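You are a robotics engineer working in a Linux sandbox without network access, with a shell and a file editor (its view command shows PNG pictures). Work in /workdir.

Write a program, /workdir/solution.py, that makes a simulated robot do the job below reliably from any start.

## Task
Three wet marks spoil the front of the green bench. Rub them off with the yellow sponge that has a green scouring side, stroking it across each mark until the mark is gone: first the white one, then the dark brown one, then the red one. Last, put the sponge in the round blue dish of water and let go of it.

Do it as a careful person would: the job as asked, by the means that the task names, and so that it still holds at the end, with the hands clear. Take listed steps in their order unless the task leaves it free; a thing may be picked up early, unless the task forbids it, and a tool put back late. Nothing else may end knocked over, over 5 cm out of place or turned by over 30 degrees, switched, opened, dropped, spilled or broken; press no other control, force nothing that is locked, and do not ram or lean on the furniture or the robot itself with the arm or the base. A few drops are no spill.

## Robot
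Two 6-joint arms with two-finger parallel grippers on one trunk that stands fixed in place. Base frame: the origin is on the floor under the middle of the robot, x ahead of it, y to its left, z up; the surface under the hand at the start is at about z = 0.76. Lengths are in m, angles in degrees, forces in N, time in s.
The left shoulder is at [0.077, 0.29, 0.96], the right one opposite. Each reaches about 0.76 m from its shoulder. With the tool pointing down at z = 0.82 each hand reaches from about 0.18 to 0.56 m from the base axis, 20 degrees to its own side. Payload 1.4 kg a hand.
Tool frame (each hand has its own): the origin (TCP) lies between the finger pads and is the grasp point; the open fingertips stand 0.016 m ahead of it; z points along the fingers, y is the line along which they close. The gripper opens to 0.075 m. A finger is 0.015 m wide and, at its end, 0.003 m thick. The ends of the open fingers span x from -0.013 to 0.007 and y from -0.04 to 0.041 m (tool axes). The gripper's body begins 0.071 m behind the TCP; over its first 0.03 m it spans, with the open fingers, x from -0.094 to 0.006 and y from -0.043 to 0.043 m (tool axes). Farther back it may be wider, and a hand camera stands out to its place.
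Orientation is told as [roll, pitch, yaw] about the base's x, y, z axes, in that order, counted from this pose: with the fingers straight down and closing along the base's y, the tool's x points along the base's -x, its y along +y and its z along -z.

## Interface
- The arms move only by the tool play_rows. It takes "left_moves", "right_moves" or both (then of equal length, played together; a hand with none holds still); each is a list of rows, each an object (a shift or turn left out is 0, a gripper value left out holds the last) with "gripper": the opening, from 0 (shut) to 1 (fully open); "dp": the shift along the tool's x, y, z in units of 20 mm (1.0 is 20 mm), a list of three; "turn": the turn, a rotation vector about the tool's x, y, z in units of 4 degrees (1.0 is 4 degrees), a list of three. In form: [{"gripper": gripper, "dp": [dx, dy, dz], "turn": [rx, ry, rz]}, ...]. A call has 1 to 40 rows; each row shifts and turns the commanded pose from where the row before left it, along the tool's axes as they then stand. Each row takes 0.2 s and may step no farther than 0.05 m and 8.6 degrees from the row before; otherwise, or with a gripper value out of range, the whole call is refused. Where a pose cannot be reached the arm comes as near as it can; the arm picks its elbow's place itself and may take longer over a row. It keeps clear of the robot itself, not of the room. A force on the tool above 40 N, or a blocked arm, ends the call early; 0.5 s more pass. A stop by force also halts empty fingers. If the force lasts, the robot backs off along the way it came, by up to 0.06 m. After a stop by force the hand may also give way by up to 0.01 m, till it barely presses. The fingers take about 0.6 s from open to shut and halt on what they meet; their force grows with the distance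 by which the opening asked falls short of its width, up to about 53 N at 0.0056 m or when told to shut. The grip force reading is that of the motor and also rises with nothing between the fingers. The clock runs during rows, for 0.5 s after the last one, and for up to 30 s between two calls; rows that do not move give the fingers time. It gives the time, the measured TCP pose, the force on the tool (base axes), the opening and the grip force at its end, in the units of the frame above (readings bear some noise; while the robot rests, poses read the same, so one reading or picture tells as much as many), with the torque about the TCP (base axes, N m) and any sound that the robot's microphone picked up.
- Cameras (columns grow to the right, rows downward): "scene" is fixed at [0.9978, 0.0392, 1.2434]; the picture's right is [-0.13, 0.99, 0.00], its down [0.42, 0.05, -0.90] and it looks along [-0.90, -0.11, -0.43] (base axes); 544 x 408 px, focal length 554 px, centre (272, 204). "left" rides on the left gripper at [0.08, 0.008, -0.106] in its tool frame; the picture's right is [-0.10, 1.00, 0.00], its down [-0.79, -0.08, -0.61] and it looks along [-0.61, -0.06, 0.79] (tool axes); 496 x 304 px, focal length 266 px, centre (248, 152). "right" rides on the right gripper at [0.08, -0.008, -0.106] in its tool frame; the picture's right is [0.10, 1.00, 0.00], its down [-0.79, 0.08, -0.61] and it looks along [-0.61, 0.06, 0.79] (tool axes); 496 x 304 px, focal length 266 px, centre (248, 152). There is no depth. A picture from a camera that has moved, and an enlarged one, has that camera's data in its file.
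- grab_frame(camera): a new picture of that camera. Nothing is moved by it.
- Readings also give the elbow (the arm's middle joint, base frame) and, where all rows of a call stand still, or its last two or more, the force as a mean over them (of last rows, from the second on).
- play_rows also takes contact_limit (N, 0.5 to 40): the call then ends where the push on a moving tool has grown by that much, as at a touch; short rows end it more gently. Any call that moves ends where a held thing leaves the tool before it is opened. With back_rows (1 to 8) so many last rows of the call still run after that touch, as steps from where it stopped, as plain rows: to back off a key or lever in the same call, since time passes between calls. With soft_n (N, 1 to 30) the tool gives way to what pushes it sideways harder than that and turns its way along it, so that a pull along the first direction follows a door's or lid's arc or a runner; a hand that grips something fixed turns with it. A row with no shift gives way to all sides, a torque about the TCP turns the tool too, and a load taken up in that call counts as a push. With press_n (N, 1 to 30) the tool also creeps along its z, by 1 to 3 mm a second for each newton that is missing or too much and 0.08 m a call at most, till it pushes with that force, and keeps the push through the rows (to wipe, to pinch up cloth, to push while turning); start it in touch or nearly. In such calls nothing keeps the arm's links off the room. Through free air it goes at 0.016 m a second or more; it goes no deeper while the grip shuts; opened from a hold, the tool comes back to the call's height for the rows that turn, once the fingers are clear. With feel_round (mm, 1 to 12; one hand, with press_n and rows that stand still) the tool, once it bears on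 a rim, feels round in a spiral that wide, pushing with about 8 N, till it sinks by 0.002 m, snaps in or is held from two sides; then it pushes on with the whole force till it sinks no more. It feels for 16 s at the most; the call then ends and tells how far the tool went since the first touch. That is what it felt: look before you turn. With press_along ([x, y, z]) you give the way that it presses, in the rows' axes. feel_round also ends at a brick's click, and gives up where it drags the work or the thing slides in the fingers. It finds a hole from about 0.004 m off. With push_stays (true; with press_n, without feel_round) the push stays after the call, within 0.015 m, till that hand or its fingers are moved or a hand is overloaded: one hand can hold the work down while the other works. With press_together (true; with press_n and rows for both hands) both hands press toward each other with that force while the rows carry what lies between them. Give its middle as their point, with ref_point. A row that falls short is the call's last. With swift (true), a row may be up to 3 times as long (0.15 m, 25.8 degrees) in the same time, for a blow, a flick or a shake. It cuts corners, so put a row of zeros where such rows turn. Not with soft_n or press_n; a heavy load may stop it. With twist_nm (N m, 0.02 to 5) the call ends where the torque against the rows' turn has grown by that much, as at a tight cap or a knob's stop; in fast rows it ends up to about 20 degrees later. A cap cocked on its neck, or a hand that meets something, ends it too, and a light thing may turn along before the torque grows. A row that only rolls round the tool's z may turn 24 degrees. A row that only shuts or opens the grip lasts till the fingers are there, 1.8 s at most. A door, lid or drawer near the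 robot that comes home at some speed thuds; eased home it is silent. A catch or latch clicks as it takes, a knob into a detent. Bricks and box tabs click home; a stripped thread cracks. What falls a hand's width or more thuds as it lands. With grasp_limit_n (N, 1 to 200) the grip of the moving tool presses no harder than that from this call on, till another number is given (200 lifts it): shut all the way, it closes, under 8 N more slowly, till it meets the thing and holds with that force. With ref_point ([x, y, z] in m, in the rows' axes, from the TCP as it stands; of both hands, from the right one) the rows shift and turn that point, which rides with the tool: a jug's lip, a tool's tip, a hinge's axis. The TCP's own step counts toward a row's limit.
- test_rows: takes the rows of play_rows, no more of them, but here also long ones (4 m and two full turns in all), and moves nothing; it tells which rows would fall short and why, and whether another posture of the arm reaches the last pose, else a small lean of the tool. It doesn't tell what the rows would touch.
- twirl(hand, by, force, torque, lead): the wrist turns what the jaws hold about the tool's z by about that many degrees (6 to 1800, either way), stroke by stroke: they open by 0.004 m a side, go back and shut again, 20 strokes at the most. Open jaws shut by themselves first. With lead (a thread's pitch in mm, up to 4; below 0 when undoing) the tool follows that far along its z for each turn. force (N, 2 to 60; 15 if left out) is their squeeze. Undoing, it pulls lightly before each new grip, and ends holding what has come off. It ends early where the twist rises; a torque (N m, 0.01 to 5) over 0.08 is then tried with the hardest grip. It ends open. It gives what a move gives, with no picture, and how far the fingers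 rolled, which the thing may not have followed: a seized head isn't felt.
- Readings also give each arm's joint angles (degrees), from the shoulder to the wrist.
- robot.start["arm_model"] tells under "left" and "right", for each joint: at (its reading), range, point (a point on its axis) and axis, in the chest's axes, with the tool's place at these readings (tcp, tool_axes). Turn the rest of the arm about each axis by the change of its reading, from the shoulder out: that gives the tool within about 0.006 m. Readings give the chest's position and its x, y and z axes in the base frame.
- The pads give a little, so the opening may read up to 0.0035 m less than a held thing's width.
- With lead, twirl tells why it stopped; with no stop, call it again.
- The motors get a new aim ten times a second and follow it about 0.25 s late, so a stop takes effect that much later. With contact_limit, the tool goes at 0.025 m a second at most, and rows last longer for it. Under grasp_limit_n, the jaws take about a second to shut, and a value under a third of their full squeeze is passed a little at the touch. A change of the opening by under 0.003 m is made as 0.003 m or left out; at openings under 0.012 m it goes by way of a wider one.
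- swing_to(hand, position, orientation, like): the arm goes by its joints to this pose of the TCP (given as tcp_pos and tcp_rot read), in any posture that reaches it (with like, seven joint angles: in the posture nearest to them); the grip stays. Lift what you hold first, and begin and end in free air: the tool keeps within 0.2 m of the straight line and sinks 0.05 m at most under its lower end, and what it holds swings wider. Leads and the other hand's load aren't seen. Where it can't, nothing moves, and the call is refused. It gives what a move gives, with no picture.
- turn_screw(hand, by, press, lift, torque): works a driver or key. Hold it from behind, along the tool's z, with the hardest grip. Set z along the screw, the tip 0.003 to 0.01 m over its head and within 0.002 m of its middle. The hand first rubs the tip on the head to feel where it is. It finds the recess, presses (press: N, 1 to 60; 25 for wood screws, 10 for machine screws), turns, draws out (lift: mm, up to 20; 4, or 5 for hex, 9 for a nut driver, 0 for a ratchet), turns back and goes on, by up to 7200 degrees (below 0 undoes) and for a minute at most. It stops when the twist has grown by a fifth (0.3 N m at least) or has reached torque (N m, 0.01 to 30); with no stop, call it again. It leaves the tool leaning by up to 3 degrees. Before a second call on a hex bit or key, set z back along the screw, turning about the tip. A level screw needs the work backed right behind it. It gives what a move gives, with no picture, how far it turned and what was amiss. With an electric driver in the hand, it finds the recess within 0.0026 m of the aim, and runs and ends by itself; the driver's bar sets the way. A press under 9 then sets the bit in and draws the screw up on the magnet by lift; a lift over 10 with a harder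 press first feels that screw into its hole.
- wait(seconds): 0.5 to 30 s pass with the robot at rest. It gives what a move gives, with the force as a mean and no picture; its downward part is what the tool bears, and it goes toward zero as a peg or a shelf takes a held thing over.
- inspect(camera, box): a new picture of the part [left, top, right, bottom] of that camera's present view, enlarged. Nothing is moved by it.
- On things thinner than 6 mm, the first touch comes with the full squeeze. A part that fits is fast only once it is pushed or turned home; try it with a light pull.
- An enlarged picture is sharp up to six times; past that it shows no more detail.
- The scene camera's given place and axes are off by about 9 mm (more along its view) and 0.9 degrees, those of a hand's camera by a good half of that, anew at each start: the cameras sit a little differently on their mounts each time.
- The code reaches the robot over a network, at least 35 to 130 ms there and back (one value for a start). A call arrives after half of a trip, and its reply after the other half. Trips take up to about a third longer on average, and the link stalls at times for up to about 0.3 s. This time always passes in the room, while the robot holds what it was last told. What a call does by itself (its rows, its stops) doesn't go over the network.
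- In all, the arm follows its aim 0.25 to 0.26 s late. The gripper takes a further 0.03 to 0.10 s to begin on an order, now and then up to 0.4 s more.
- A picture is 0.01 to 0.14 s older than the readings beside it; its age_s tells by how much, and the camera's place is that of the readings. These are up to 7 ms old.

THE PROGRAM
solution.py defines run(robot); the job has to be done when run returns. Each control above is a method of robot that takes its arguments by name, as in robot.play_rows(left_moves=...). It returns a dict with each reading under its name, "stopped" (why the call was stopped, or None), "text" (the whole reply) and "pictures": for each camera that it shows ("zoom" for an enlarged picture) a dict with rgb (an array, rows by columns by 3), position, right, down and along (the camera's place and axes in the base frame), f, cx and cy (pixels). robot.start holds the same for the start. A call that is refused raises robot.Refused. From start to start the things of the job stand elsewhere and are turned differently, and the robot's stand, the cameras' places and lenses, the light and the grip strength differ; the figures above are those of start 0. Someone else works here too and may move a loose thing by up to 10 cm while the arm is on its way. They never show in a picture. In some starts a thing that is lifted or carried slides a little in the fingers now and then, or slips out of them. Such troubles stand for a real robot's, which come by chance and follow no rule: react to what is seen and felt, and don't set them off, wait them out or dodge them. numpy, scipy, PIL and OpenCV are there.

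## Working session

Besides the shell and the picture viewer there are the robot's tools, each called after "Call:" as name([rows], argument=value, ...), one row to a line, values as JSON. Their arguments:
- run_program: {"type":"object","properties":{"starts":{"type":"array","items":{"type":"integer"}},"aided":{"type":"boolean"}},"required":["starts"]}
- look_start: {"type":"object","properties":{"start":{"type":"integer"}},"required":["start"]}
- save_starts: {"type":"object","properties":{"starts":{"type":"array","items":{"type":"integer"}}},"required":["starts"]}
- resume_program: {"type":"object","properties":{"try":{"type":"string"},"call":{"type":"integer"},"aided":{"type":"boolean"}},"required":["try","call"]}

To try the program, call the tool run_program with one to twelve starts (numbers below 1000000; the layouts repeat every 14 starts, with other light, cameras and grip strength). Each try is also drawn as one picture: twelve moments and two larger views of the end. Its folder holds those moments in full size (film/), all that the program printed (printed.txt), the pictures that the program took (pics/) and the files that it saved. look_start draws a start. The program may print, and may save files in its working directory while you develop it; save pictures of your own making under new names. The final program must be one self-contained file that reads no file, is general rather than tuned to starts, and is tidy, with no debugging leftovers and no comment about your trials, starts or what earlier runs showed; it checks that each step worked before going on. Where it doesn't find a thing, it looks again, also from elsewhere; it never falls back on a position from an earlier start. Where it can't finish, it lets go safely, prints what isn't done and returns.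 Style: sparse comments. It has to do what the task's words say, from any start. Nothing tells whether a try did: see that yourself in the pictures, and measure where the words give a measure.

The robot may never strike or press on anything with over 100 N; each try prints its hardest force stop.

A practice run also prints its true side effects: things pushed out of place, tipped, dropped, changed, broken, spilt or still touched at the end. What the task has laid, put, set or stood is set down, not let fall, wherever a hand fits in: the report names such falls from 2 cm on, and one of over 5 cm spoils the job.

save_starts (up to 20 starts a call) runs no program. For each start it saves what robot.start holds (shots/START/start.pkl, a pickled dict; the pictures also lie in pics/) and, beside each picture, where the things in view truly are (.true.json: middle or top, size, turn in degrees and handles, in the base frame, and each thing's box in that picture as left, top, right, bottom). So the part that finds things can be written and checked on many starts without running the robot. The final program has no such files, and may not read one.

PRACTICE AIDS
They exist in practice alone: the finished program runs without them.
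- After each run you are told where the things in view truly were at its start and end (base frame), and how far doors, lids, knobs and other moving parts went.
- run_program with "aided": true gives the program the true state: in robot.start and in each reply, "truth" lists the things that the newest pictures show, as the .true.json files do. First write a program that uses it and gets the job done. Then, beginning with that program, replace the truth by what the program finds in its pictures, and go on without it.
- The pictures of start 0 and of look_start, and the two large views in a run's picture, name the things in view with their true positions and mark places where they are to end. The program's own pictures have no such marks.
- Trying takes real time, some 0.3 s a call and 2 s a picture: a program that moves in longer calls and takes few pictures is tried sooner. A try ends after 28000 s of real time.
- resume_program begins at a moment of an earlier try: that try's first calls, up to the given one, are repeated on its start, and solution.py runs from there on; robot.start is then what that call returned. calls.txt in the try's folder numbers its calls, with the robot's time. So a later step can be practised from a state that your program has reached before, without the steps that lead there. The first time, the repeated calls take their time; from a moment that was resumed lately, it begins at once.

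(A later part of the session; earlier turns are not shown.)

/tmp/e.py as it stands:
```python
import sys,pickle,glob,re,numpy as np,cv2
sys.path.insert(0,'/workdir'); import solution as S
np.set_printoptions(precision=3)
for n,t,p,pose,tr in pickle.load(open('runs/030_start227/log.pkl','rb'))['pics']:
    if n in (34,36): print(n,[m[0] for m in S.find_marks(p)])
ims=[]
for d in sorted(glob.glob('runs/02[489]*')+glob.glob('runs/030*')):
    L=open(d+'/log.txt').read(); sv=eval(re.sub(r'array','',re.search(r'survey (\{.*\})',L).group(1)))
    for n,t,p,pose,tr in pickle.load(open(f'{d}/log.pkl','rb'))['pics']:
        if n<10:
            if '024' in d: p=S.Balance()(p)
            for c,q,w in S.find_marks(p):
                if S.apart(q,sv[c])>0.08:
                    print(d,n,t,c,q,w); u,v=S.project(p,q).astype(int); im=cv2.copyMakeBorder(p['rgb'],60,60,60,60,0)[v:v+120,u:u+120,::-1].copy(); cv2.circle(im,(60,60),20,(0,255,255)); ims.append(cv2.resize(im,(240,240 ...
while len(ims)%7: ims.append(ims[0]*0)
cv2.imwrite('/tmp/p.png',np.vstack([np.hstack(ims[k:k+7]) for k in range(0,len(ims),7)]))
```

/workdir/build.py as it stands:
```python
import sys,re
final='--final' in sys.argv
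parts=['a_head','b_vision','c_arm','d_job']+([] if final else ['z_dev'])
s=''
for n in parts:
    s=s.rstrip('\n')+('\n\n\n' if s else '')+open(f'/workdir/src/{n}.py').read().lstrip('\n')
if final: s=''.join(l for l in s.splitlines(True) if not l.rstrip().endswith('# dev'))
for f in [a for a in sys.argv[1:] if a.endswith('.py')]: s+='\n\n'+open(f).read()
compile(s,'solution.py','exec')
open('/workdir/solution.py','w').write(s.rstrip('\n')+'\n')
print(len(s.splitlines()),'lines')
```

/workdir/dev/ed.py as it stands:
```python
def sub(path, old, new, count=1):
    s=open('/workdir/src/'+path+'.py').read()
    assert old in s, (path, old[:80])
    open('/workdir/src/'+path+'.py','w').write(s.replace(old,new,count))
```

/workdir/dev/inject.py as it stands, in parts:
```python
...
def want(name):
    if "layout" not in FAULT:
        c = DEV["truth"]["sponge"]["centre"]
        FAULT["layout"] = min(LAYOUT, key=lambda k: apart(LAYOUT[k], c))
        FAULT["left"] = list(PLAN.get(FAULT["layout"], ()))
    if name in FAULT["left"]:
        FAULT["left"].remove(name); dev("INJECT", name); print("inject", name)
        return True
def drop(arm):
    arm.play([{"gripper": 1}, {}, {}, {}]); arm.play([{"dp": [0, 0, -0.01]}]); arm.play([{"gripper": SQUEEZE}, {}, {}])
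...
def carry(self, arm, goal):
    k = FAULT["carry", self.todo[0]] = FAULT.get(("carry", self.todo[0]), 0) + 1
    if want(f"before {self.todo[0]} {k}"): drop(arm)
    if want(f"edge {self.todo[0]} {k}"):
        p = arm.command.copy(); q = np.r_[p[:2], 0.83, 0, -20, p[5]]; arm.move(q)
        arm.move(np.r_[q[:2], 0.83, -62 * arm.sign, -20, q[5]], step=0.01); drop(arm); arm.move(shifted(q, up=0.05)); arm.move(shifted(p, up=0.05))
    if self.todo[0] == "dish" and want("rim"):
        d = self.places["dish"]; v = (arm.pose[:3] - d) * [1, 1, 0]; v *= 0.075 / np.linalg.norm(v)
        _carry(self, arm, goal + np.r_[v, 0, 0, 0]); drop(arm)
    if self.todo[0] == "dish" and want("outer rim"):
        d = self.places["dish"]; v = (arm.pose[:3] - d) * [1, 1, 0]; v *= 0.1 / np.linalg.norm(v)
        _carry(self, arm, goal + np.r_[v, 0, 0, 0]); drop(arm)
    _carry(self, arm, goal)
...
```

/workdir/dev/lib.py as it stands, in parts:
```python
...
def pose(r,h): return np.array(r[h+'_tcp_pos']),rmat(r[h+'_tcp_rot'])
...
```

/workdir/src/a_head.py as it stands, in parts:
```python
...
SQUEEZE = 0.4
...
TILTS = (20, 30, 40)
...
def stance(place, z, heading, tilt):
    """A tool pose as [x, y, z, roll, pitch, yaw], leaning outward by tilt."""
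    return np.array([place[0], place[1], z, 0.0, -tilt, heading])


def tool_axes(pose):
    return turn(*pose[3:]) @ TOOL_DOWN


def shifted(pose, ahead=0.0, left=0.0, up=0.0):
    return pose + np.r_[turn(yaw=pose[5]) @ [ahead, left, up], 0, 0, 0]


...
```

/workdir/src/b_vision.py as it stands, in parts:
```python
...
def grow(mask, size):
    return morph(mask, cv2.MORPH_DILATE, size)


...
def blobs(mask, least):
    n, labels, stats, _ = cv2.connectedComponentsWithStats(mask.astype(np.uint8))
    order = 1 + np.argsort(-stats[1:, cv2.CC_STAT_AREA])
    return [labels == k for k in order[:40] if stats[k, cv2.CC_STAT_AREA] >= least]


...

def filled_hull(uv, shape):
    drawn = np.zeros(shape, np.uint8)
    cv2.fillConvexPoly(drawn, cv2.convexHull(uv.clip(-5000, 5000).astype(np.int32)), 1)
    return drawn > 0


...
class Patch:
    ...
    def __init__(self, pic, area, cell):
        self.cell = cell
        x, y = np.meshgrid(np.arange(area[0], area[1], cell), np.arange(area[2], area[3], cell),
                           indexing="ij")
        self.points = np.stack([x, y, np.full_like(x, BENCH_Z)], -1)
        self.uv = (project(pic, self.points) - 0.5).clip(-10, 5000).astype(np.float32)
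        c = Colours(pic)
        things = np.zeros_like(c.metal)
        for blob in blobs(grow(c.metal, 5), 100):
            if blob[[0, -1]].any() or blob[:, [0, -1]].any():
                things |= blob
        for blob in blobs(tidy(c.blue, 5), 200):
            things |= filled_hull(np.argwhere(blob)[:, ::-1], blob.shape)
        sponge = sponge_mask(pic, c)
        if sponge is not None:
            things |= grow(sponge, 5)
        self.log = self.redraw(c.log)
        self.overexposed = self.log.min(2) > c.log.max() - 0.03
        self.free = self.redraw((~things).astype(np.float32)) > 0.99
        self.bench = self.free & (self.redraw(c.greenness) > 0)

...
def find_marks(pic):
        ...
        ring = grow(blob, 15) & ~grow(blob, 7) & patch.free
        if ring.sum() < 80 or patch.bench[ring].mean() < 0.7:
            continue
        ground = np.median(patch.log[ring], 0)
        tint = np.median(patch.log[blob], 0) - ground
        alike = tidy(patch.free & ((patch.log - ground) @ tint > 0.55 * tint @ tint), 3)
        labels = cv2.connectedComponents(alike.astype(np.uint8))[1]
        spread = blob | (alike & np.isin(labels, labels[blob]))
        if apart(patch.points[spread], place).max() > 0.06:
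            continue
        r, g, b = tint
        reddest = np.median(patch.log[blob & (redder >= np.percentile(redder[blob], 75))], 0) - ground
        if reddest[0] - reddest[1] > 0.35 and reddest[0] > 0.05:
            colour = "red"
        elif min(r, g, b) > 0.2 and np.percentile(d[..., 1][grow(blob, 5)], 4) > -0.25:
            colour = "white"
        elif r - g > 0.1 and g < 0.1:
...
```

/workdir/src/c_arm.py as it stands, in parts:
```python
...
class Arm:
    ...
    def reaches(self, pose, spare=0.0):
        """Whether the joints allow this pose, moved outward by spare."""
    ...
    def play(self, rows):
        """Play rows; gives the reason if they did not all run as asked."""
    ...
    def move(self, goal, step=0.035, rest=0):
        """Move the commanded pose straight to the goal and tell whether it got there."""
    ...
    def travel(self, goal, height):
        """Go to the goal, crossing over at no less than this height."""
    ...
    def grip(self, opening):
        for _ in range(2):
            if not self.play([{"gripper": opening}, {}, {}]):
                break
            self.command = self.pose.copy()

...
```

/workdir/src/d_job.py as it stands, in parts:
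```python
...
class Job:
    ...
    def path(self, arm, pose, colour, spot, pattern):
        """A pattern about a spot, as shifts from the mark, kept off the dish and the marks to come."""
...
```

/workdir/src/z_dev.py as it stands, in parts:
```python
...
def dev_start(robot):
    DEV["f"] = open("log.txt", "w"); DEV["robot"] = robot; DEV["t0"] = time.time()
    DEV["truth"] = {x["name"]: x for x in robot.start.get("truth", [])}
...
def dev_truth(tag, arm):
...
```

View /tmp/p.png

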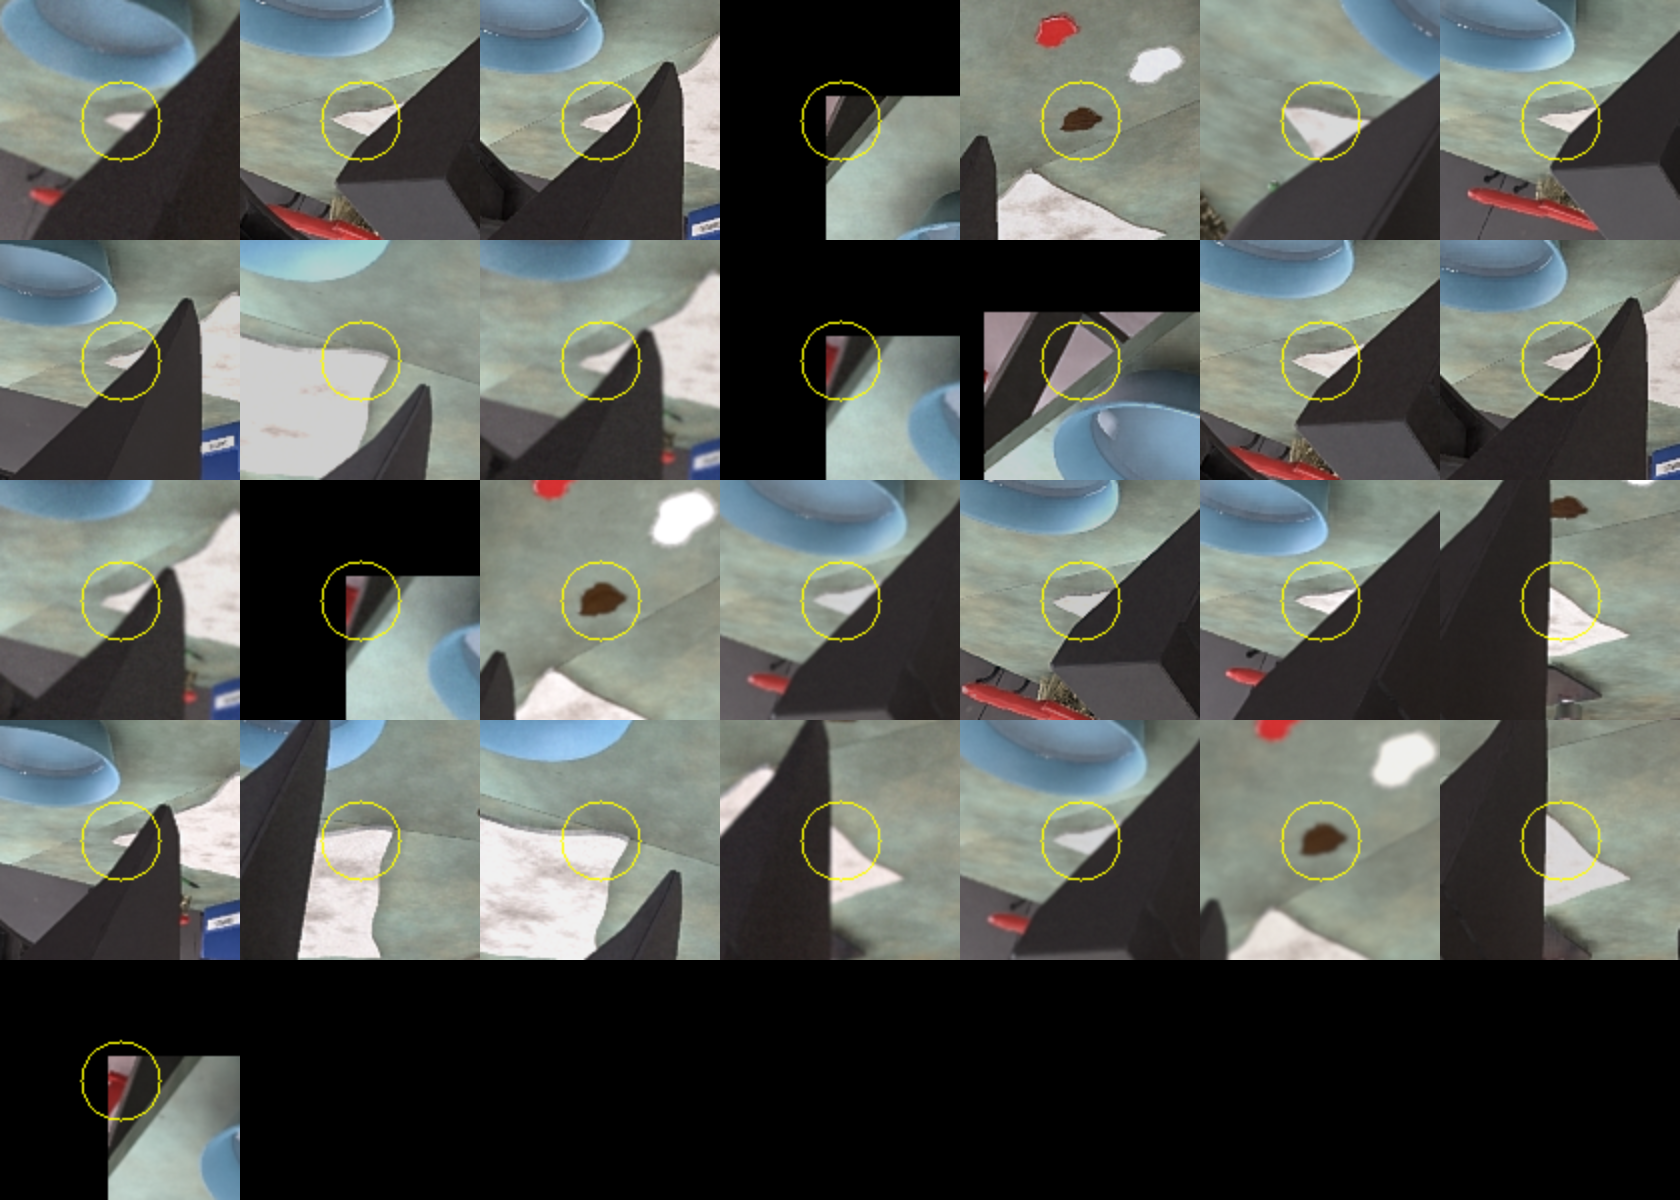

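```bash
cd /workdir && python - <<'E'
import sys; sys.path.insert(0,'dev')
from ed import sub
sub('b_vision','''def filled_hull(''','''def at_border(mask):
    return mask[[0, -1]].any() or mask[:, [0, -1]].any()


def filled_hull(''')
sub('b_vision','''        for blob in blobs(grow(c.metal, 5), 100):
            if blob[[0, -1]].any() or blob[:, [0, -1]].any():
                things |= blob
''','''        for blob in filter(at_border, blobs(grow(c.metal, 5), 100)):
            things |= blob
''')
sub('b_vision','''place).max() > 0.06:''','''place).max() > 0.06 or at_border(spread):''')
s=open('dev/inject.py').read()
s=s.replace('''arm.move(np.r_[q[:2], 0.83, -62 * arm.sign, -20, q[5]], step=0.01); drop(arm); arm.move(shifted(q, up=0.05)); arm.move(shifted(p, up=0.05))''',
'''arm.move(np.r_[q[:2], 0.84, -70 * arm.sign, -10, q[5]], step=0.01); arm.move(shifted(arm.command, up=-0.028), step=0.005); dev_truth("edge", arm)
        arm.play([{"gripper": 1}, {}, {}, {}]); arm.play([{"dp": [0, 0, -0.5]}] * 6); arm.command = arm.pose.copy(); arm.move(shifted(arm.command, up=0.08)); arm.grip(SQUEEZE); arm.move(shifted(p, up=0.08))''')
s+='''_grasp = Job.best_grasp
def best_grasp(self, arm, place, yaw, errands):
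    r = _grasp(self, arm, place, yaw, errands)
    return (-1, r[1]) if errands and want("across") else r
Job.best_grasp = best_grasp
'''
open('dev/inject.py','w').write(s)
E
cat > dev/plan1.py <<'E'
PLAN = {5: ["across", "before white 1"], 0: ["edge white 1", "rim"], 1: ["edge white 4", "dish unseen"], 3: ["before red 2", "outer rim"],
        9: ["across", "before dish 1"], 2: ["edge brown 1", "rim"]}
E
python build.py dev/plan1.py dev/inject.py; python /tmp/e.py | grep -c True
```

```text
1449 lines
3
```

Call:
run_program(starts=[201,224,225,227,233,226], aided=true)

```text
start 201: the program ran to its end; ended at 401 s after 368 calls; force stops 0; side effects: none; picture: runs/031_start201/film.png
truly, at the start (base frame, m): sponge middle [0.511, 0.193, 0.776]; blue water dish middle [0.465, -0.211, 0.787], turned 89.0 degrees
truly, at the end (base frame, m): sponge middle [0.463, -0.204, 0.78]; blue water dish middle [0.466, -0.211, 0.787], turned 89.0 degrees
inject across
setback: the sponge lay badly for taking
inject before white 1
setback: the sponge is not in the hand
done: white
done: brown
done: red
done: dish

start 224: the program ran to its end; ended at 348 s after 312 calls; force stops 0; side effects: sponge was dropped, not set down; sponge was let fall 5 cm into its place; picture: runs/031_start224/film.png
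truly, at the start (base frame, m): sponge middle [0.444, 0.137, 0.776]; blue water dish middle [0.368, -0.168, 0.787], turned 0.0 degrees
truly, at the end (base frame, m): sponge middle [0.383, -0.113, 0.812]; blue water dish middle [0.368, -0.168, 0.787], turned 0.0 degrees
inject edge white 1
setback: the sponge is not in the hand
done: white
done: brown
done: red
inject rim
setback: the sponge is not in the hand
done: dish

start 225: the program ran to its end; ended at 354 s after 317 calls; force stops 0; side effects: none; picture: runs/031_start225/film.png
truly, at the start (base frame, m): sponge middle [0.448, 0.219, 0.776]; blue water dish middle [0.351, -0.161, 0.787], turned 25.0 degrees
truly, at the end (base frame, m): sponge middle [0.359, -0.162, 0.78]; blue water dish middle [0.353, -0.164, 0.787], turned 25.0 degrees
inject edge white 4
setback: the sponge is not in the hand
done: white
done: brown
done: red
inject dish unseen
done: dish

start 227: the program ran to its end; ended at 822 s after 603 calls; force stops 0; side effects: water dish was pushed out of place; picture: runs/031_start227/film.png
truly, at the start (base frame, m): sponge middle [0.445, 0.256, 0.776]; blue water dish middle [0.395, -0.204, 0.787], turned 124.0 degrees
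truly, at the end (base frame, m): sponge middle [0.368, -0.329, 0.792]; blue water dish middle [0.318, -0.443, 0.787], turned 108.0 degrees
done: white
done: brown
inject before red 2
setback: the sponge is not in the hand
done: red
inject outer rim
setback: the sponge is not in the hand
setback: the sponge lay badly for taking
setback: the sponge lay badly for taking
setback: the sponge lay badly for taking
setback: the sponge lay badly for taking
setback: the sponge lay badly for taking
setback: the sponge lay badly for taking
setback: the sponge lay badly for taking
setback: the sponge lay badly for taking
setback: the sponge lay badly for taking
setback: the sponge lay badly for taking
setback: the sponge lay badly for taking
setback: the sponge lay badly for taking
setback: the sponge is out of reach
setback: the sponge is out of reach
setback: the sponge is out of reach
setback: the sponge is out of reach
setback: the sponge is out of reach
setback: the sponge is out of reach
not done: ['dish']

start 233: the program ran to its end; ended at 383 s after 356 calls; force stops 0; side effects: none; picture: runs/031_start233/film.png
truly, at the start (base frame, m): sponge middle [0.503, 0.236, 0.776]; blue water dish middle [0.423, -0.198, 0.787], turned -51.0 degrees
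truly, at the end (base frame, m): sponge middle [0.427, -0.184, 0.78]; blue water dish middle [0.424, -0.199, 0.787], turned -51.0 degrees
inject across
setback: the sponge lay badly for taking
done: white
done: brown
done: red
inject before dish 1
setback: the sponge is not in the hand
done: dish

start 226: the program ran to its end; ended at 780 s after 632 calls; force stops 0; side effects: sponge was let fall 4 cm into its place; picture: runs/031_start226/film.png
truly, at the start (base frame, m): sponge middle [0.342, 0.136, 0.776]; blue water dish middle [0.585, -0.218, 0.787], turned 24.0 degrees; steel strip middle [0.418, 0.341, 0.761], turned 102.0 degrees; steel strip middle [0.396, 0.374, 0.761], turned 94.0 degrees; steel strip middle [0.431, 0.36, 0.761], turned 109.0 degrees; steel strip middle [0.38, 0.398, 0.761], turned 81.0 degrees; steel strip middle [0.451, 0.386, 0.761], turned 115.0 degrees; steel strip middle [0.523, 0.391, 0.761], turned 37.0 degrees; steel strip middle [0.434, 0.471, 0.761], turned 56.0 degrees; steel strip middle [0.502, 0.452, 0.761], turned 39.0 degrees; steel strip middle [0.536, 0.429, 0.761], turned 23.0 degrees; steel strip middle [0.485, 0.473, 0.761], turned 40.0 degrees
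truly, at the end (base frame, m): sponge middle [0.372, 0.058, 0.776]; blue water dish middle [0.585, -0.218, 0.787], turned 24.0 degrees; steel strip middle [0.38, 0.398, 0.761], turned 81.0 degrees; steel strip middle [0.396, 0.374, 0.761], turned 94.0 degrees; steel strip middle [0.418, 0.341, 0.761], turned 102.0 degrees; steel strip middle [0.431, 0.36, 0.761], turned 109.0 degrees; steel strip middle [0.451, 0.386, 0.761], turned 115.0 degrees; steel strip middle [0.434, 0.471, 0.761], turned 56.0 degrees; perforated coating rack middle [0.079, 0.693, 1.189], turned -43.0 degrees; steel strip middle [0.485, 0.473, 0.761], turned 40.0 degrees; steel strip middle [0.502, 0.452, 0.761], turned 39.0 degrees; steel strip middle [0.523, 0.391, 0.761], turned 37.0 degrees; steel strip middle [0.536, 0.429, 0.761], turned 23.0 degrees; steel strip middle [0.541, 0.455, 0.761], turned 27.0 degrees; steel strip middle [0.538, 0.514, 0.761], turned -3.0 degrees
done: white
inject edge brown 1
setback: the sponge is not in the hand
done: brown
done: red
inject rim
setback: the sponge is not in the hand
setback: the right hand could not get there
setback: the right hand could not get there
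setback: the right hand could not get there
setback: the right hand could not get there
setback: the right hand could not get there
setback: the right hand could not get there
setback: the right hand could not get there
setback: the right hand could not get there
setback: the right hand could not get there
setback: the right hand could not get there
setback: the right hand could not get there
setback: the right hand could not get there
setback: the right hand could not get there
setback: the right hand could not get there
setback: the right hand could not get there
setback: the right hand could not get there
setback: the right hand could not get there
setback: the right hand could not get there
not done: ['dish']
```

```bash
cd /workdir; for s in 227 226 224; do echo == $s; awk '/INJECT (outer )?rim/{f=1} f' runs/031_start$s/log.txt | grep -vE "servo|refit|held fit|lowering|EXTRA" | head -26 | cut -c1-300; done; grep -hE "edge|pick|lost" runs/031_start{224,225,226,201,233}/log.txt | cut -c1-260
```

```text
== 227
[345 386.8] INJECT outer rim
[351 396.9] lost left [  0.3961  -0.2102   0.8667  -1.3    -37.9    -56.    ] err [-0.0016 -0.0054  0.0029] 0.0298 0.0 sponge [0.425, -0.077, 0.792] zs [0.812 0.811 0.774 0.773] rel [-0.0943  0.0984 -0.0747] dish-sponge [-0.03  -0.127]
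[351 396.9] TROUBLE the sponge is not in the hand
[358 412.4] in dish 0.14207367960894965 0.17505861781186663
[361 418.7] share [('sponge', 'right', 0.13, 0.13), ('dish', 'right', 0.0, 0.18)]
[361 418.7] pick right edge [ 0.4402 -0.0547  0.7911] 160.3026982110442 0.039107248708828146 [  0.4402  -0.0547   0.7825   0.     -20.     -19.6973]
[366 428.7] DISH MOVED [0.395, -0.204, 0.787] [0.391, -0.215, 0.787]
[367 430.5] TROUBLE the sponge lay badly for taking
[373 435.4] share [('sponge', 'right', 0.13, 0.13), ('dish', 'right', 0.0, 0.18)]
[373 435.4] pick right edge [ 0.4286 -0.0756  0.7911] 161.27462461487232 0.039107248708828146 [  0.4286  -0.0756   0.7825   0.     -20.     -18.7254]
[378 445.0] DISH MOVED [0.391, -0.215, 0.787] [0.386, -0.235, 0.787]
[379 446.8] TROUBLE the sponge lay badly for taking
[381 448.4] dish shifted [-0.0064 -0.0312  0.    ]
[385 451.3] share [('sponge', 'right', 0.13, 0.17), ('dish', 'right', 0.0, 0.88)]
[385 451.3] pick right edge [ 0.4202 -0.0958  0.7911] 167.9629388806727 0.039107248708828146 [  0.4202  -0.0958   0.7825   0.     -20.     -12.0371]
[390 460.9] DISH MOVED [0.386, -0.235, 0.787] [0.381, -0.257, 0.787]
[391 462.7] TROUBLE the sponge lay badly for taking
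[393 464.3] dish shifted [-0.004  -0.0212  0.    ]
[397 467.5] share [('sponge', 'right', 0.13, 0.17), ('dish', 'right', 0.0, 1.4)]
[397 467.5] pick right edge [ 0.4163 -0.1201  0.7911] 171.29666020037652 0.039107248708828146 [  0.4163  -0.1201   0.7825   0.     -20.      -8.7033]
[402 477.0] DISH MOVED [0.381, -0.257, 0.787] [0.376, -0.277, 0.787]
[403 478.8] TROUBLE the sponge lay badly for taking
[405 480.4] dish shifted [-0.0043 -0.0194  0.    ]
[409 483.3] share [('sponge', 'right', 0.13, 0.23), ('dish', 'right', 0.0, 11.93)]
[409 483.3] pick right edge [ 0.4148 -0.1416  0.7911] 170.33666103995472 0.039107248708828146 [  0.4148  -0.1416   0.7825   0.     -20.      -9.6633]
[414 493.0] DISH MOVED [0.376, -0.277, 0.787] [0.371, -0.295, 0.787]
== 226
[277 329.6] INJECT rim
[283 336.6] lost left [  0.3985  -0.0126   0.8361   2.     -28.5     -0.8   ] err [-0.0029 -0.0006  0.0058] 0.03 0.0 sponge [0.372, 0.058, 0.776] zs [0.763 0.763 0.763 0.763] rel [-0.0275  0.0702 -0.0601] dish-sponge [ 0.213 -0.276]
[283 336.6] TROUBLE the sponge is not in the hand
[289 342.4] share [('sponge', 'right', 0.0, 0.0), ('dish', 'right', 0.0, 14.55)]
[294 350.6] pick right flat [0.3711 0.0634 0.7755] 6.456396726012223 0.05 [  0.3711   0.0634   0.7825   0.     -30.       6.4564]
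[299 356.3] STOP right None ["right hand out of reach, approached as far as the arm can: row 4 (row 4: the arm would meet the robot's body; short by 0.007 m and 0.0 degrees)"] [  0.29     0.0586   0.8354  -0.6495 -26.9731   5.0145] [  0.2966   0.062    0.8089   1.     -27.4      3.9   ] 0.0749 0.2
[299 356.3] TROUBLE the right hand could not get there
[306 365.5] share [('sponge', 'right', 0.0, 0.0), ('dish', 'right', 0.0, 14.55)]
[311 373.5] pick right flat [0.3706 0.0645 0.7755] 6.64429271832289 0.05 [  0.3706   0.0645   0.7825   0.     -30.       6.6443]
[316 379.1] STOP right None ["right hand out of reach, approached as far as the arm can: row 4 (row 4: the arm would meet the robot's body; short by 0.006 m and 0.0 degrees)"] [  0.2882   0.0634   0.8397   0.1612 -27.6976   4.0558] [  0.2957   0.0621   0.808    1.3    -27.1      3.6   ] 0.0749 0.0
[316 379.1] TROUBLE the right hand could not get there
[323 388.3] share [('sponge', 'right', 0.0, 0.0), ('dish', 'right', 0.0, 14.55)]
[328 396.4] pick right flat [0.3695 0.0653 0.7755] 6.729757757795615 0.05 [  0.3695   0.0653   0.7825   0.     -30.       6.7298]
[335 403.2] STOP right None ["right hand out of reach, approached as far as the arm can: row 4 (row 4: the arm would meet the robot's body; short by 0.009 m and 0.0 degrees)"] [  0.2909   0.0696   0.8437   1.9093 -27.2281   3.0614] [  0.2929   0.0572   0.8074   0.5    -27.       4.2   ] 0.0749 0.0
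[335 403.2] TROUBLE the right hand could not get there
[342 412.3] share [('sponge', 'right', 0.0, 0.0), ('dish', 'right', 0.0, 14.55)]
[347 420.2] pick right flat [0.3696 0.0652 0.7755] 6.6489216831406885 0.05 [  0.3696   0.0652   0.7825   0.     -30.       6.6489]
[354 426.7] STOP right None ["right hand out of reach, approached as far as the arm can: row 4 (row 4: the arm would meet the robot's body; short by 0.007 m and 0.0 degrees)"] [  0.289    0.0691   0.8445   1.6616 -26.5133   3.0393] [  0.2958   0.0583   0.8059   1.2    -26.9      4.1   ] 0.0749 0.1
[354 426.7] TROUBLE the right hand could not get there
[361 435.9] share [('sponge', 'right', 0.0, 0.0), ('dish', 'right', 0.0, 14.55)]
[366 443.9] pick right flat [0.3691 0.0654 0.7755] 6.850249798387776 0.05 [  0.3691   0.0654   0.7825   0.     -30.       6.8502]
[373 450.5] STOP right None ["right hand out of reach, approached as far as the arm can: row 4 (row 4: the arm would meet the robot's body; short by 0.01 m and 0.0 degrees)"] [  0.2956   0.0649   0.843    2.1231 -27.0979   1.8026] [  0.2942   0.057    0.8083   0.2    -27.4      3.9   ] 0.0749 0.0
[373 450.5] TROUBLE the right hand could not get there
[380 459.5] share [('sponge', 'right', 0.0, 0.0), ('dish', 'right', 0.0, 14.55)]
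[385 467.5] pick right flat [0.3691 0.0652 0.7755] 6.385037647736025 0.05 [  0.3691   0.0652   0.7825   0.     -30.       6.385 ]
[392 474.0] STOP right None ["right hand out of reach, approached as far as the arm can: row 4 (row 4: the arm would meet the robot's body; short by 0.009 m and 0.0 degrees)"] [  0.2951   0.069    0.845    2.5249 -26.8668   1.9069] [  0.2954   0.0596   0.808    0.6    -27.       3.9   ] 0.0749 0.0
== 224
[283 306.9] INJECT rim
[289 314.5] lost left [  0.3667  -0.1679   0.8848   2.9    -39.     -57.5   ] err [0.003  0.0029 0.011 ] 0.03 0.0 sponge [0.383, -0.113, 0.812] zs [0.843 0.833 0.78  0.79 ] rel [-0.0375  0.0432 -0.0728] dish-sponge [-0.015 -0.055]
[289 314.5] TROUBLE the sponge is not in the hand
[296 324.8] in dish 0.22706676925707447 None
[297 328.3] END [] 2 900
[303 337.7] STOP left None ['left hand out of reach, approached as far as the arm can: row 5 (row 5: joint 4 at its end (1 is at the shoulder); short by 0.007 m and 6.0 degrees)'] [  0.267    0.0551   1.05     0.     -10.298  -54.1623] [  0.2945   0.0703   1.0467  -0.3     -7.2    -28.7   ] 0.0749 0
[14 13.3] pick left flat [0.4479 0.1369 0.7755] 108.0970373770354 0.05 [  0.4479   0.1369   0.7825   0.     -40.     -71.903 ]
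[31 28.0] INJECT edge white 1
[35 33.0] edge left [  0.4462   0.1294   0.8124 -26.8    -16.1    -76.1   ] err [-0.0001  0.0011  0.0059] 0.0293 9.9 sponge [0.44, 0.131, 0.801] zs [0.788 0.814 0.819 0.795] rel [-0.003  -0.0056 -0.0114] dish-sponge [-0.072 -0.299]
[42 42.2] lost left [  0.4927   0.1425   0.8758   3.5    -38.7    -28.9   ] err [-0.0005  0.0036  0.0085] 0.0304 0.0 sponge [0.433, 0.139, 0.776] zs [0.763 0.763 0.763 0.763] rel [-0.0506 -0.0319 -0.0998] dish-sponge [-0.065 -0.307]
[48 47.1] pick left flat [0.4374 0.1383 0.7755] 82.95981989913014 0.05 [  0.4374   0.1383   0.7825   0.     -40.     -97.0402]
[289 314.5] lost left [  0.3667  -0.1679   0.8848   2.9    -39.     -57.5   ] err [0.003  0.0029 0.011 ] 0.03 0.0 sponge [0.383, -0.113, 0.812] zs [0.843 0.833 0.78  0.79 ] rel [-0.0375  0.0432 -0.0728] dish-sponge [-0.015 -0.055]
[14 13.8] pick left flat [0.4752 0.213  0.7755] 25.696034426152885 0.05 [  0.4752   0.213    0.7825   0.     -40.      25.696 ]
[64 63.3] INJECT edge white 4
[68 69.3] edge left [  0.4992   0.1852   0.7972 -48.8    -15.9    -24.6   ] err [-0.0397  0.0028 -0.0016] 0.0308 10.4 sponge [0.497, 0.178, 0.792] zs [0.778 0.786 0.805 0.802] rel [ 0.001  -0.0075 -0.0052] dish-sponge [-0.146 -0.339]
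[75 78.4] lost left [  0.4872   0.0766   0.8667 -16.7    -33.7    -20.8   ] err [0. 0. 0.] 0.0297 0.1 sponge [0.476, 0.167, 0.776] zs [0.763 0.763 0.763 0.763] rel [-0.0426  0.0805 -0.0907] dish-sponge [-0.125 -0.328]
[82 86.6] pick left flat [0.5051 0.156  0.7755] 141.89329274376047 0.05 [  0.5051   0.156    0.7825   0.     -40.     -38.1067]
[13 12.4] pick left flat [0.342  0.1362 0.7755] 137.24215248987906 0.05 [  0.342    0.1362   0.7825   0.     -30.     -42.7578]
[114 123.9] INJECT edge brown 1
[118 129.8] edge left [  0.4418   0.1936   0.8169 -57.3    -12.     -25.9   ] err [-0.0001 -0.0005  0.0046] 0.0315 9.8 sponge [0.436, 0.186, 0.811] zs [0.799 0.827 0.816 0.798] rel [-0.0019 -0.0094 -0.0059] dish-sponge [ 0.149 -0.404]
[125 139.6] lost left [  0.543    0.1318   0.8761   2.7    -29.5    -27.9   ] err [-0.0014  0.0036  0.01  ] 0.0296 0.0 sponge [0.419, 0.176, 0.776] zs [0.777 0.763 0.763 0.763] rel [-0.1303 -0.019  -0.1001] dish-sponge [ 0.166 -0.394]
[132 147.7] pick left flat [0.4191 0.1786 0.7755] 130.9870620256747 0.05 [  0.4191   0.1786   0.7825   0.     -30.     -49.0129]
[283 336.6] lost left [  0.3985  -0.0126   0.8361   2.     -28.5     -0.8   ] err [-0.0029 -0.0006  0.0058] 0.03 0.0 sponge [0.372, 0.058, 0.776] zs [0.763 0.763 0.763 0.763] rel [-0.0275  0.0702 -0.0601] dish-sponge [ 0.213 -0.276]
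[294 350.6] pick right flat [0.3711 0.0634 0.7755] 6.456396726012223 0.05 [  0.3711   0.0634   0.7825   0.     -30.       6.4564]
[311 373.5] pick right flat [0.3706 0.0645 0.7755] 6.64429271832289 0.05 [  0.3706   0.0645   0.7825   0.     -30.       6.6443]
[328 396.4] pick right flat [0.3695 0.0653 0.7755] 6.729757757795615 0.05 [  0.3695   0.0653   0.7825   0.     -30.       6.7298]
[347 420.2] pick right flat [0.3696 0.0652 0.7755] 6.6489216831406885 0.05 [  0.3696   0.0652   0.7825   0.     -30.       6.6489]
[366 443.9] pick right flat [0.3691 0.0654 0.7755] 6.850249798387776 0.05 [  0.3691   0.0654   0.7825   0.     -30.       6.8502]
[385 467.5] pick right flat [0.3691 0.0652 0.7755] 6.385037647736025 0.05 [  0.3691   0.0652   0.7825   0.     -30.       6.385 ]
[404 491.1] pick right flat [0.3693 0.0647 0.7755] 6.484918410096995 0.05 [  0.3693   0.0647   0.7825   0.     -30.       6.4849]
[423 514.8] pick right flat [0.3682 0.0646 0.7755] -173.21844127699495 0.05 [  0.3682   0.0646   0.7825   0.     -30.       6.7816]
[442 538.6] pick right flat [0.3695 0.0645 0.7755] 6.403814157560157 0.05 [  0.3695   0.0645   0.7825   0.     -30.       6.4038]
[461 562.2] pick right flat [0.3684 0.0649 0.7755] 6.647598829979154 0.05 [  0.3684   0.0649   0.7825   0.     -30.       6.6476]
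[480 586.5] pick right flat [0.3694 0.0647 0.7755] 6.696102539230399 0.05 [  0.3694   0.0647   0.7825   0.     -30.       6.6961]
[499 610.9] pick right flat [0.3698 0.0648 0.7755] 6.631127173752336 0.05 [  0.3698   0.0648   0.7825   0.     -30.       6.6311]
[516 633.7] pick right flat [0.3695 0.065  0.7755] 6.559913785948061 0.05 [  0.3695   0.065    0.7825   0.     -30.       6.5599]
[533 656.3] pick right flat [0.3692 0.0647 0.7755] 6.7231960073943995 0.05 [  0.3692   0.0647   0.7825   0.     -30.       6.7232]
[550 678.9] pick right flat [0.3691 0.065  0.7755] 6.915542093842715 0.05 [  0.3691   0.065    0.7825   0.     -30.       6.9155]
[569 702.5] pick right flat [0.3692 0.0645 0.7755] 6.509620763412457 0.05 [  0.3692   0.0645   0.7825   0.     -30.       6.5096]
[588 726.0] pick right flat [0.3691 0.0652 0.7755] 6.422598548075543 0.05 [  0.3691   0.0652   0.7825   0.     -30.       6.4226]
[607 749.5] pick right flat [0.3686 0.0647 0.7755] 6.7299493494679075 0.05 [  0.3686   0.0647   0.7825   0.     -30.       6.7299]
[14 14.0] pick left flat [0.5011 0.199  0.7755] 109.75048179048181 -1 [  0.5011   0.199    0.7825   0.     -40.     -70.2495]
[26 30.1] pick left flat [0.4857 0.179  0.7755] 173.37896792819132 0.05 [  0.4857   0.179    0.7825   0.     -40.      -6.621 ]
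[48 50.4] lost left [  0.5069   0.1895   0.8559  -3.3    -35.6    -22.    ] err [-0.0028 -0.0004 -0.0072] 0.0308 0.1 sponge [0.497, 0.18, 0.776] zs [0.763 0.763 0.763 0.763] rel [-0.0056 -0.0125 -0.0799] dish-sponge [-0.032 -0.391]
[54 55.1] pick left flat [0.4876 0.1836 0.7755] 173.9452354912951 0.05 [  0.4876   0.1836   0.7825   0.     -40.      -6.0548]
[300 329.8] pick right flat [ 0.4412 -0.0003  0.7755] 174.41850574263455 0.05 [  0.4412  -0.0003   0.7825   0.     -20.      -5.5815]
[14 15.4] pick left flat [0.5178 0.2297 0.7755] -8.211713716922977 -1 [  0.5178   0.2297   0.7825   0.     -40.      -8.2117]
[26 31.5] pick left flat [0.5295 0.2784 0.7755] -18.402646212674018 0.05 [  0.5295   0.2784   0.7825   0.     -40.     -18.4026]
[281 302.5] lost left [  0.4179  -0.1929   0.8802   2.1    -43.6    -54.    ] err [-0.0002  0.0025  0.0044] 0.0304 0.0 sponge [0.421, 0.194, 0.776] zs [0.763 0.763 0.763 0.763] rel [-0.3112  0.2299 -0.1042] dish-sponge [ 0.002 -0.392]
[287 309.1] pick left flat [0.4328 0.1828 0.7755] 151.3965180022346 0.05 [  0.4328   0.1828   0.7825   0.     -40.     -28.6035]
```

View /workdir/runs/031_start227/film.png

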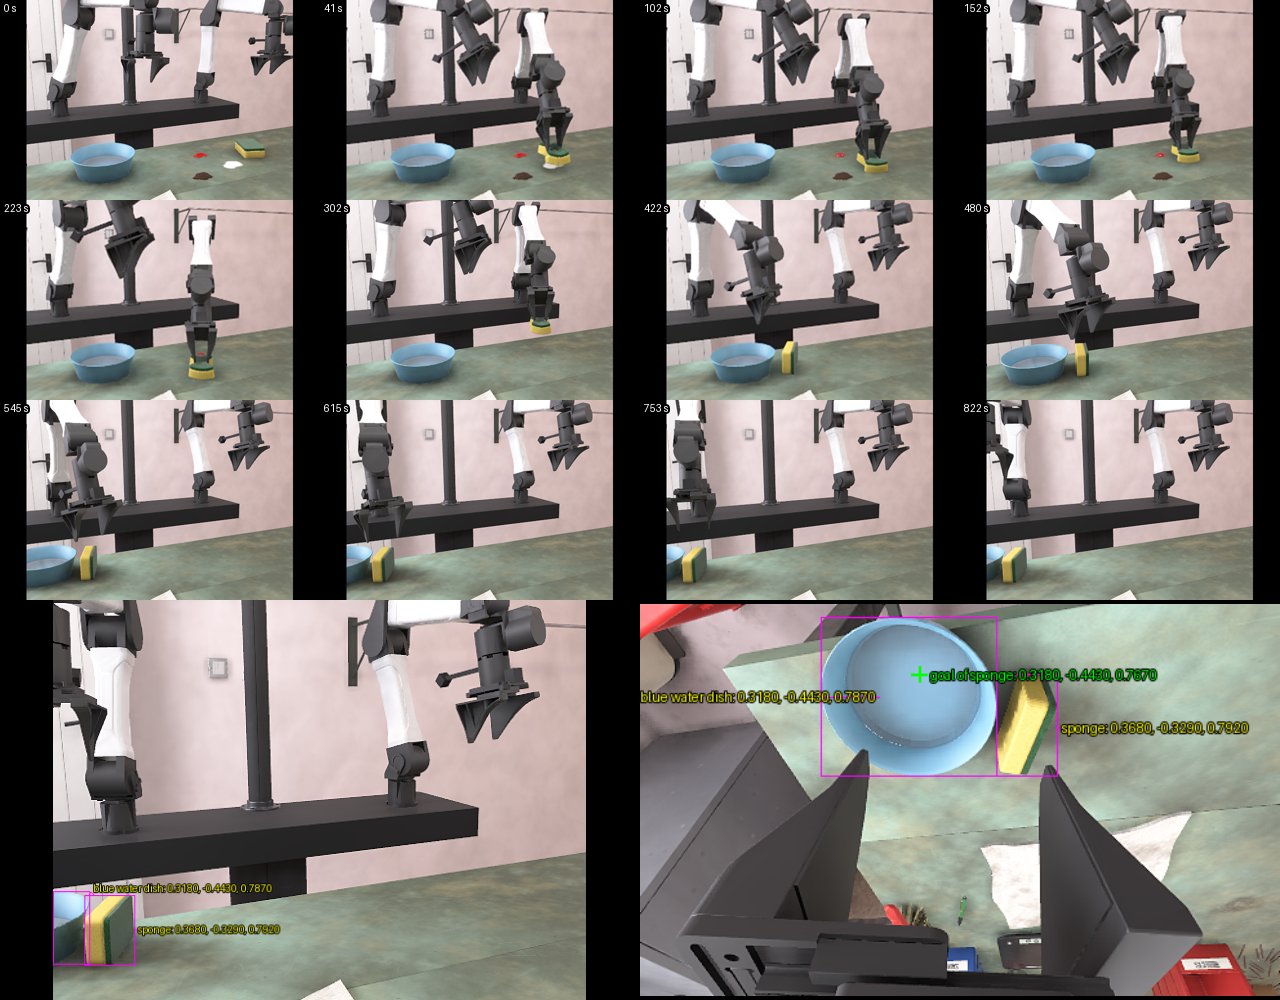

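View /workdir/runs/031_start224/film.png

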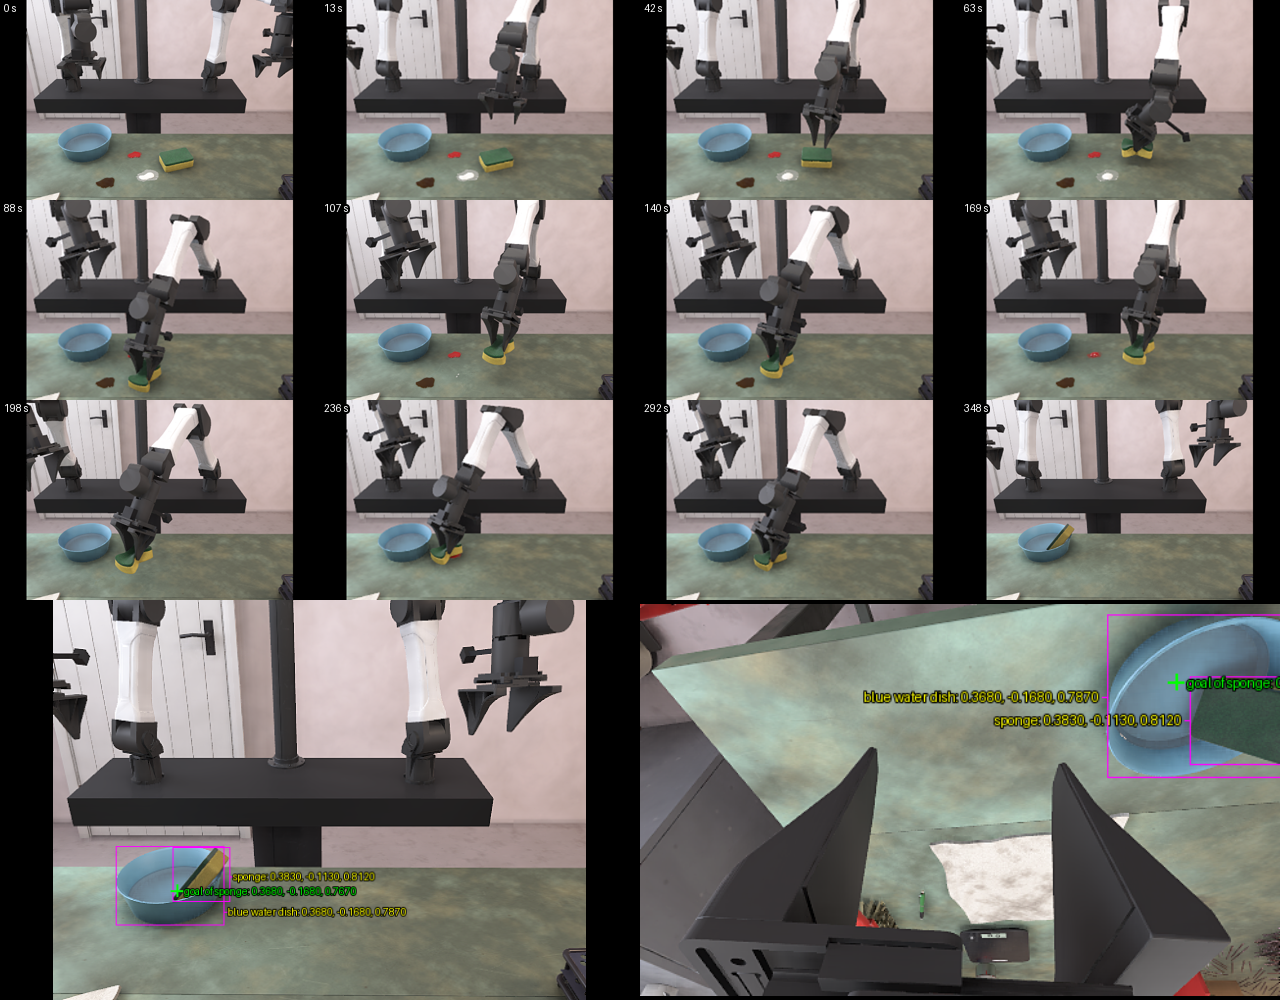

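```bash
cd /workdir && cat > dev/probe.py <<'E'
def run(robot):
    dev_start(robot); import re
    arm = Arm(robot, "right"); out = []
    arm.travel(stance((0.42, -0.1), 0.9, 20, 30), 0.9)
    def row(a, b):
        A, B = tool_axes(a), tool_axes(b)
        return {"dp": (A.T @ (b - a)[:3] / 0.02).tolist(), "turn": (np.degrees(Rotation.from_matrix(A.T @ B).as_rotvec()) / 4).tolist()}
    for z in (0.785, 0.83):
      for tilt in TILTS:
        for y in (-0.25, -0.1, 0.06, 0.14):
            for heading in (-30, 0, 30, 60):
                ps = [arm.command] + [stance((x, y), z, heading, tilt) for x in np.arange(0.42, 0.2, -0.01)]
                r = robot.test_rows(right_moves=[row(a, b) for a, b in zip(ps, ps[1:])])
                out.append((z, tilt, y, heading, r["text"], [arm.reaches(p) for p in ps[1:]]))
    pickle.dump(out, open("probe.pkl", "wb")); print(out[40][4])
E
python build.py dev/probe.py
```

```text
1410 lines
```

Call:
run_program(starts=[226], aided=true)

```text
start 226: the program ran to its end; ended at 9 s after 97 calls; force stops 0; side effects: none; picture: runs/032_start226/film.png
truly, at the start (base frame, m): sponge middle [0.342, 0.136, 0.776]; blue water dish middle [0.585, -0.218, 0.787], turned 24.0 degrees; steel strip middle [0.418, 0.341, 0.761], turned 102.0 degrees; steel strip middle [0.396, 0.374, 0.761], turned 94.0 degrees; steel strip middle [0.431, 0.36, 0.761], turned 109.0 degrees; steel strip middle [0.38, 0.398, 0.761], turned 81.0 degrees; steel strip middle [0.451, 0.386, 0.761], turned 115.0 degrees; steel strip middle [0.523, 0.391, 0.761], turned 37.0 degrees; steel strip middle [0.434, 0.471, 0.761], turned 56.0 degrees; steel strip middle [0.502, 0.452, 0.761], turned 39.0 degrees; steel strip middle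 [0.536, 0.429, 0.761], turned 23.0 degrees; steel strip middle [0.485, 0.473, 0.761], turned 40.0 degrees
truly, at the end (base frame, m): sponge middle [0.342, 0.136, 0.776]; blue water dish middle [0.585, -0.218, 0.787], turned 24.0 degrees; steel strip middle [0.418, 0.341, 0.761], turned 102.0 degrees; steel strip middle [0.396, 0.374, 0.761], turned 94.0 degrees; steel strip middle [0.431, 0.36, 0.761], turned 109.0 degrees; steel strip middle [0.38, 0.398, 0.761], turned 81.0 degrees; steel strip middle [0.451, 0.386, 0.761], turned 115.0 degrees; steel strip middle [0.523, 0.391, 0.761], turned 37.0 degrees; steel strip middle [0.434, 0.471, 0.761], turned 56.0 degrees; steel strip middle [0.502, 0.452, 0.761], turned 39.0 degrees; steel strip middle [0.536, 0.429, 0.761], turned 23.0 degrees; steel strip middle [0.485, 0.473, 0.761], turned 40.0 degrees
right hand would fall short: row 1, 2, 3, 4, 5, 6, 7, 8, 9, 10, 11, 12, 13, 14, 15, 16, 17, 18, 19, 20, 21, 22 (row 1: the arm would meet the other arm; short by 0.026 m and 7.0 degrees; no clear posture reaches the last pose from here; it does with the tool turned by [15.0, 26.0, 0.0] degrees about the base axes)
```

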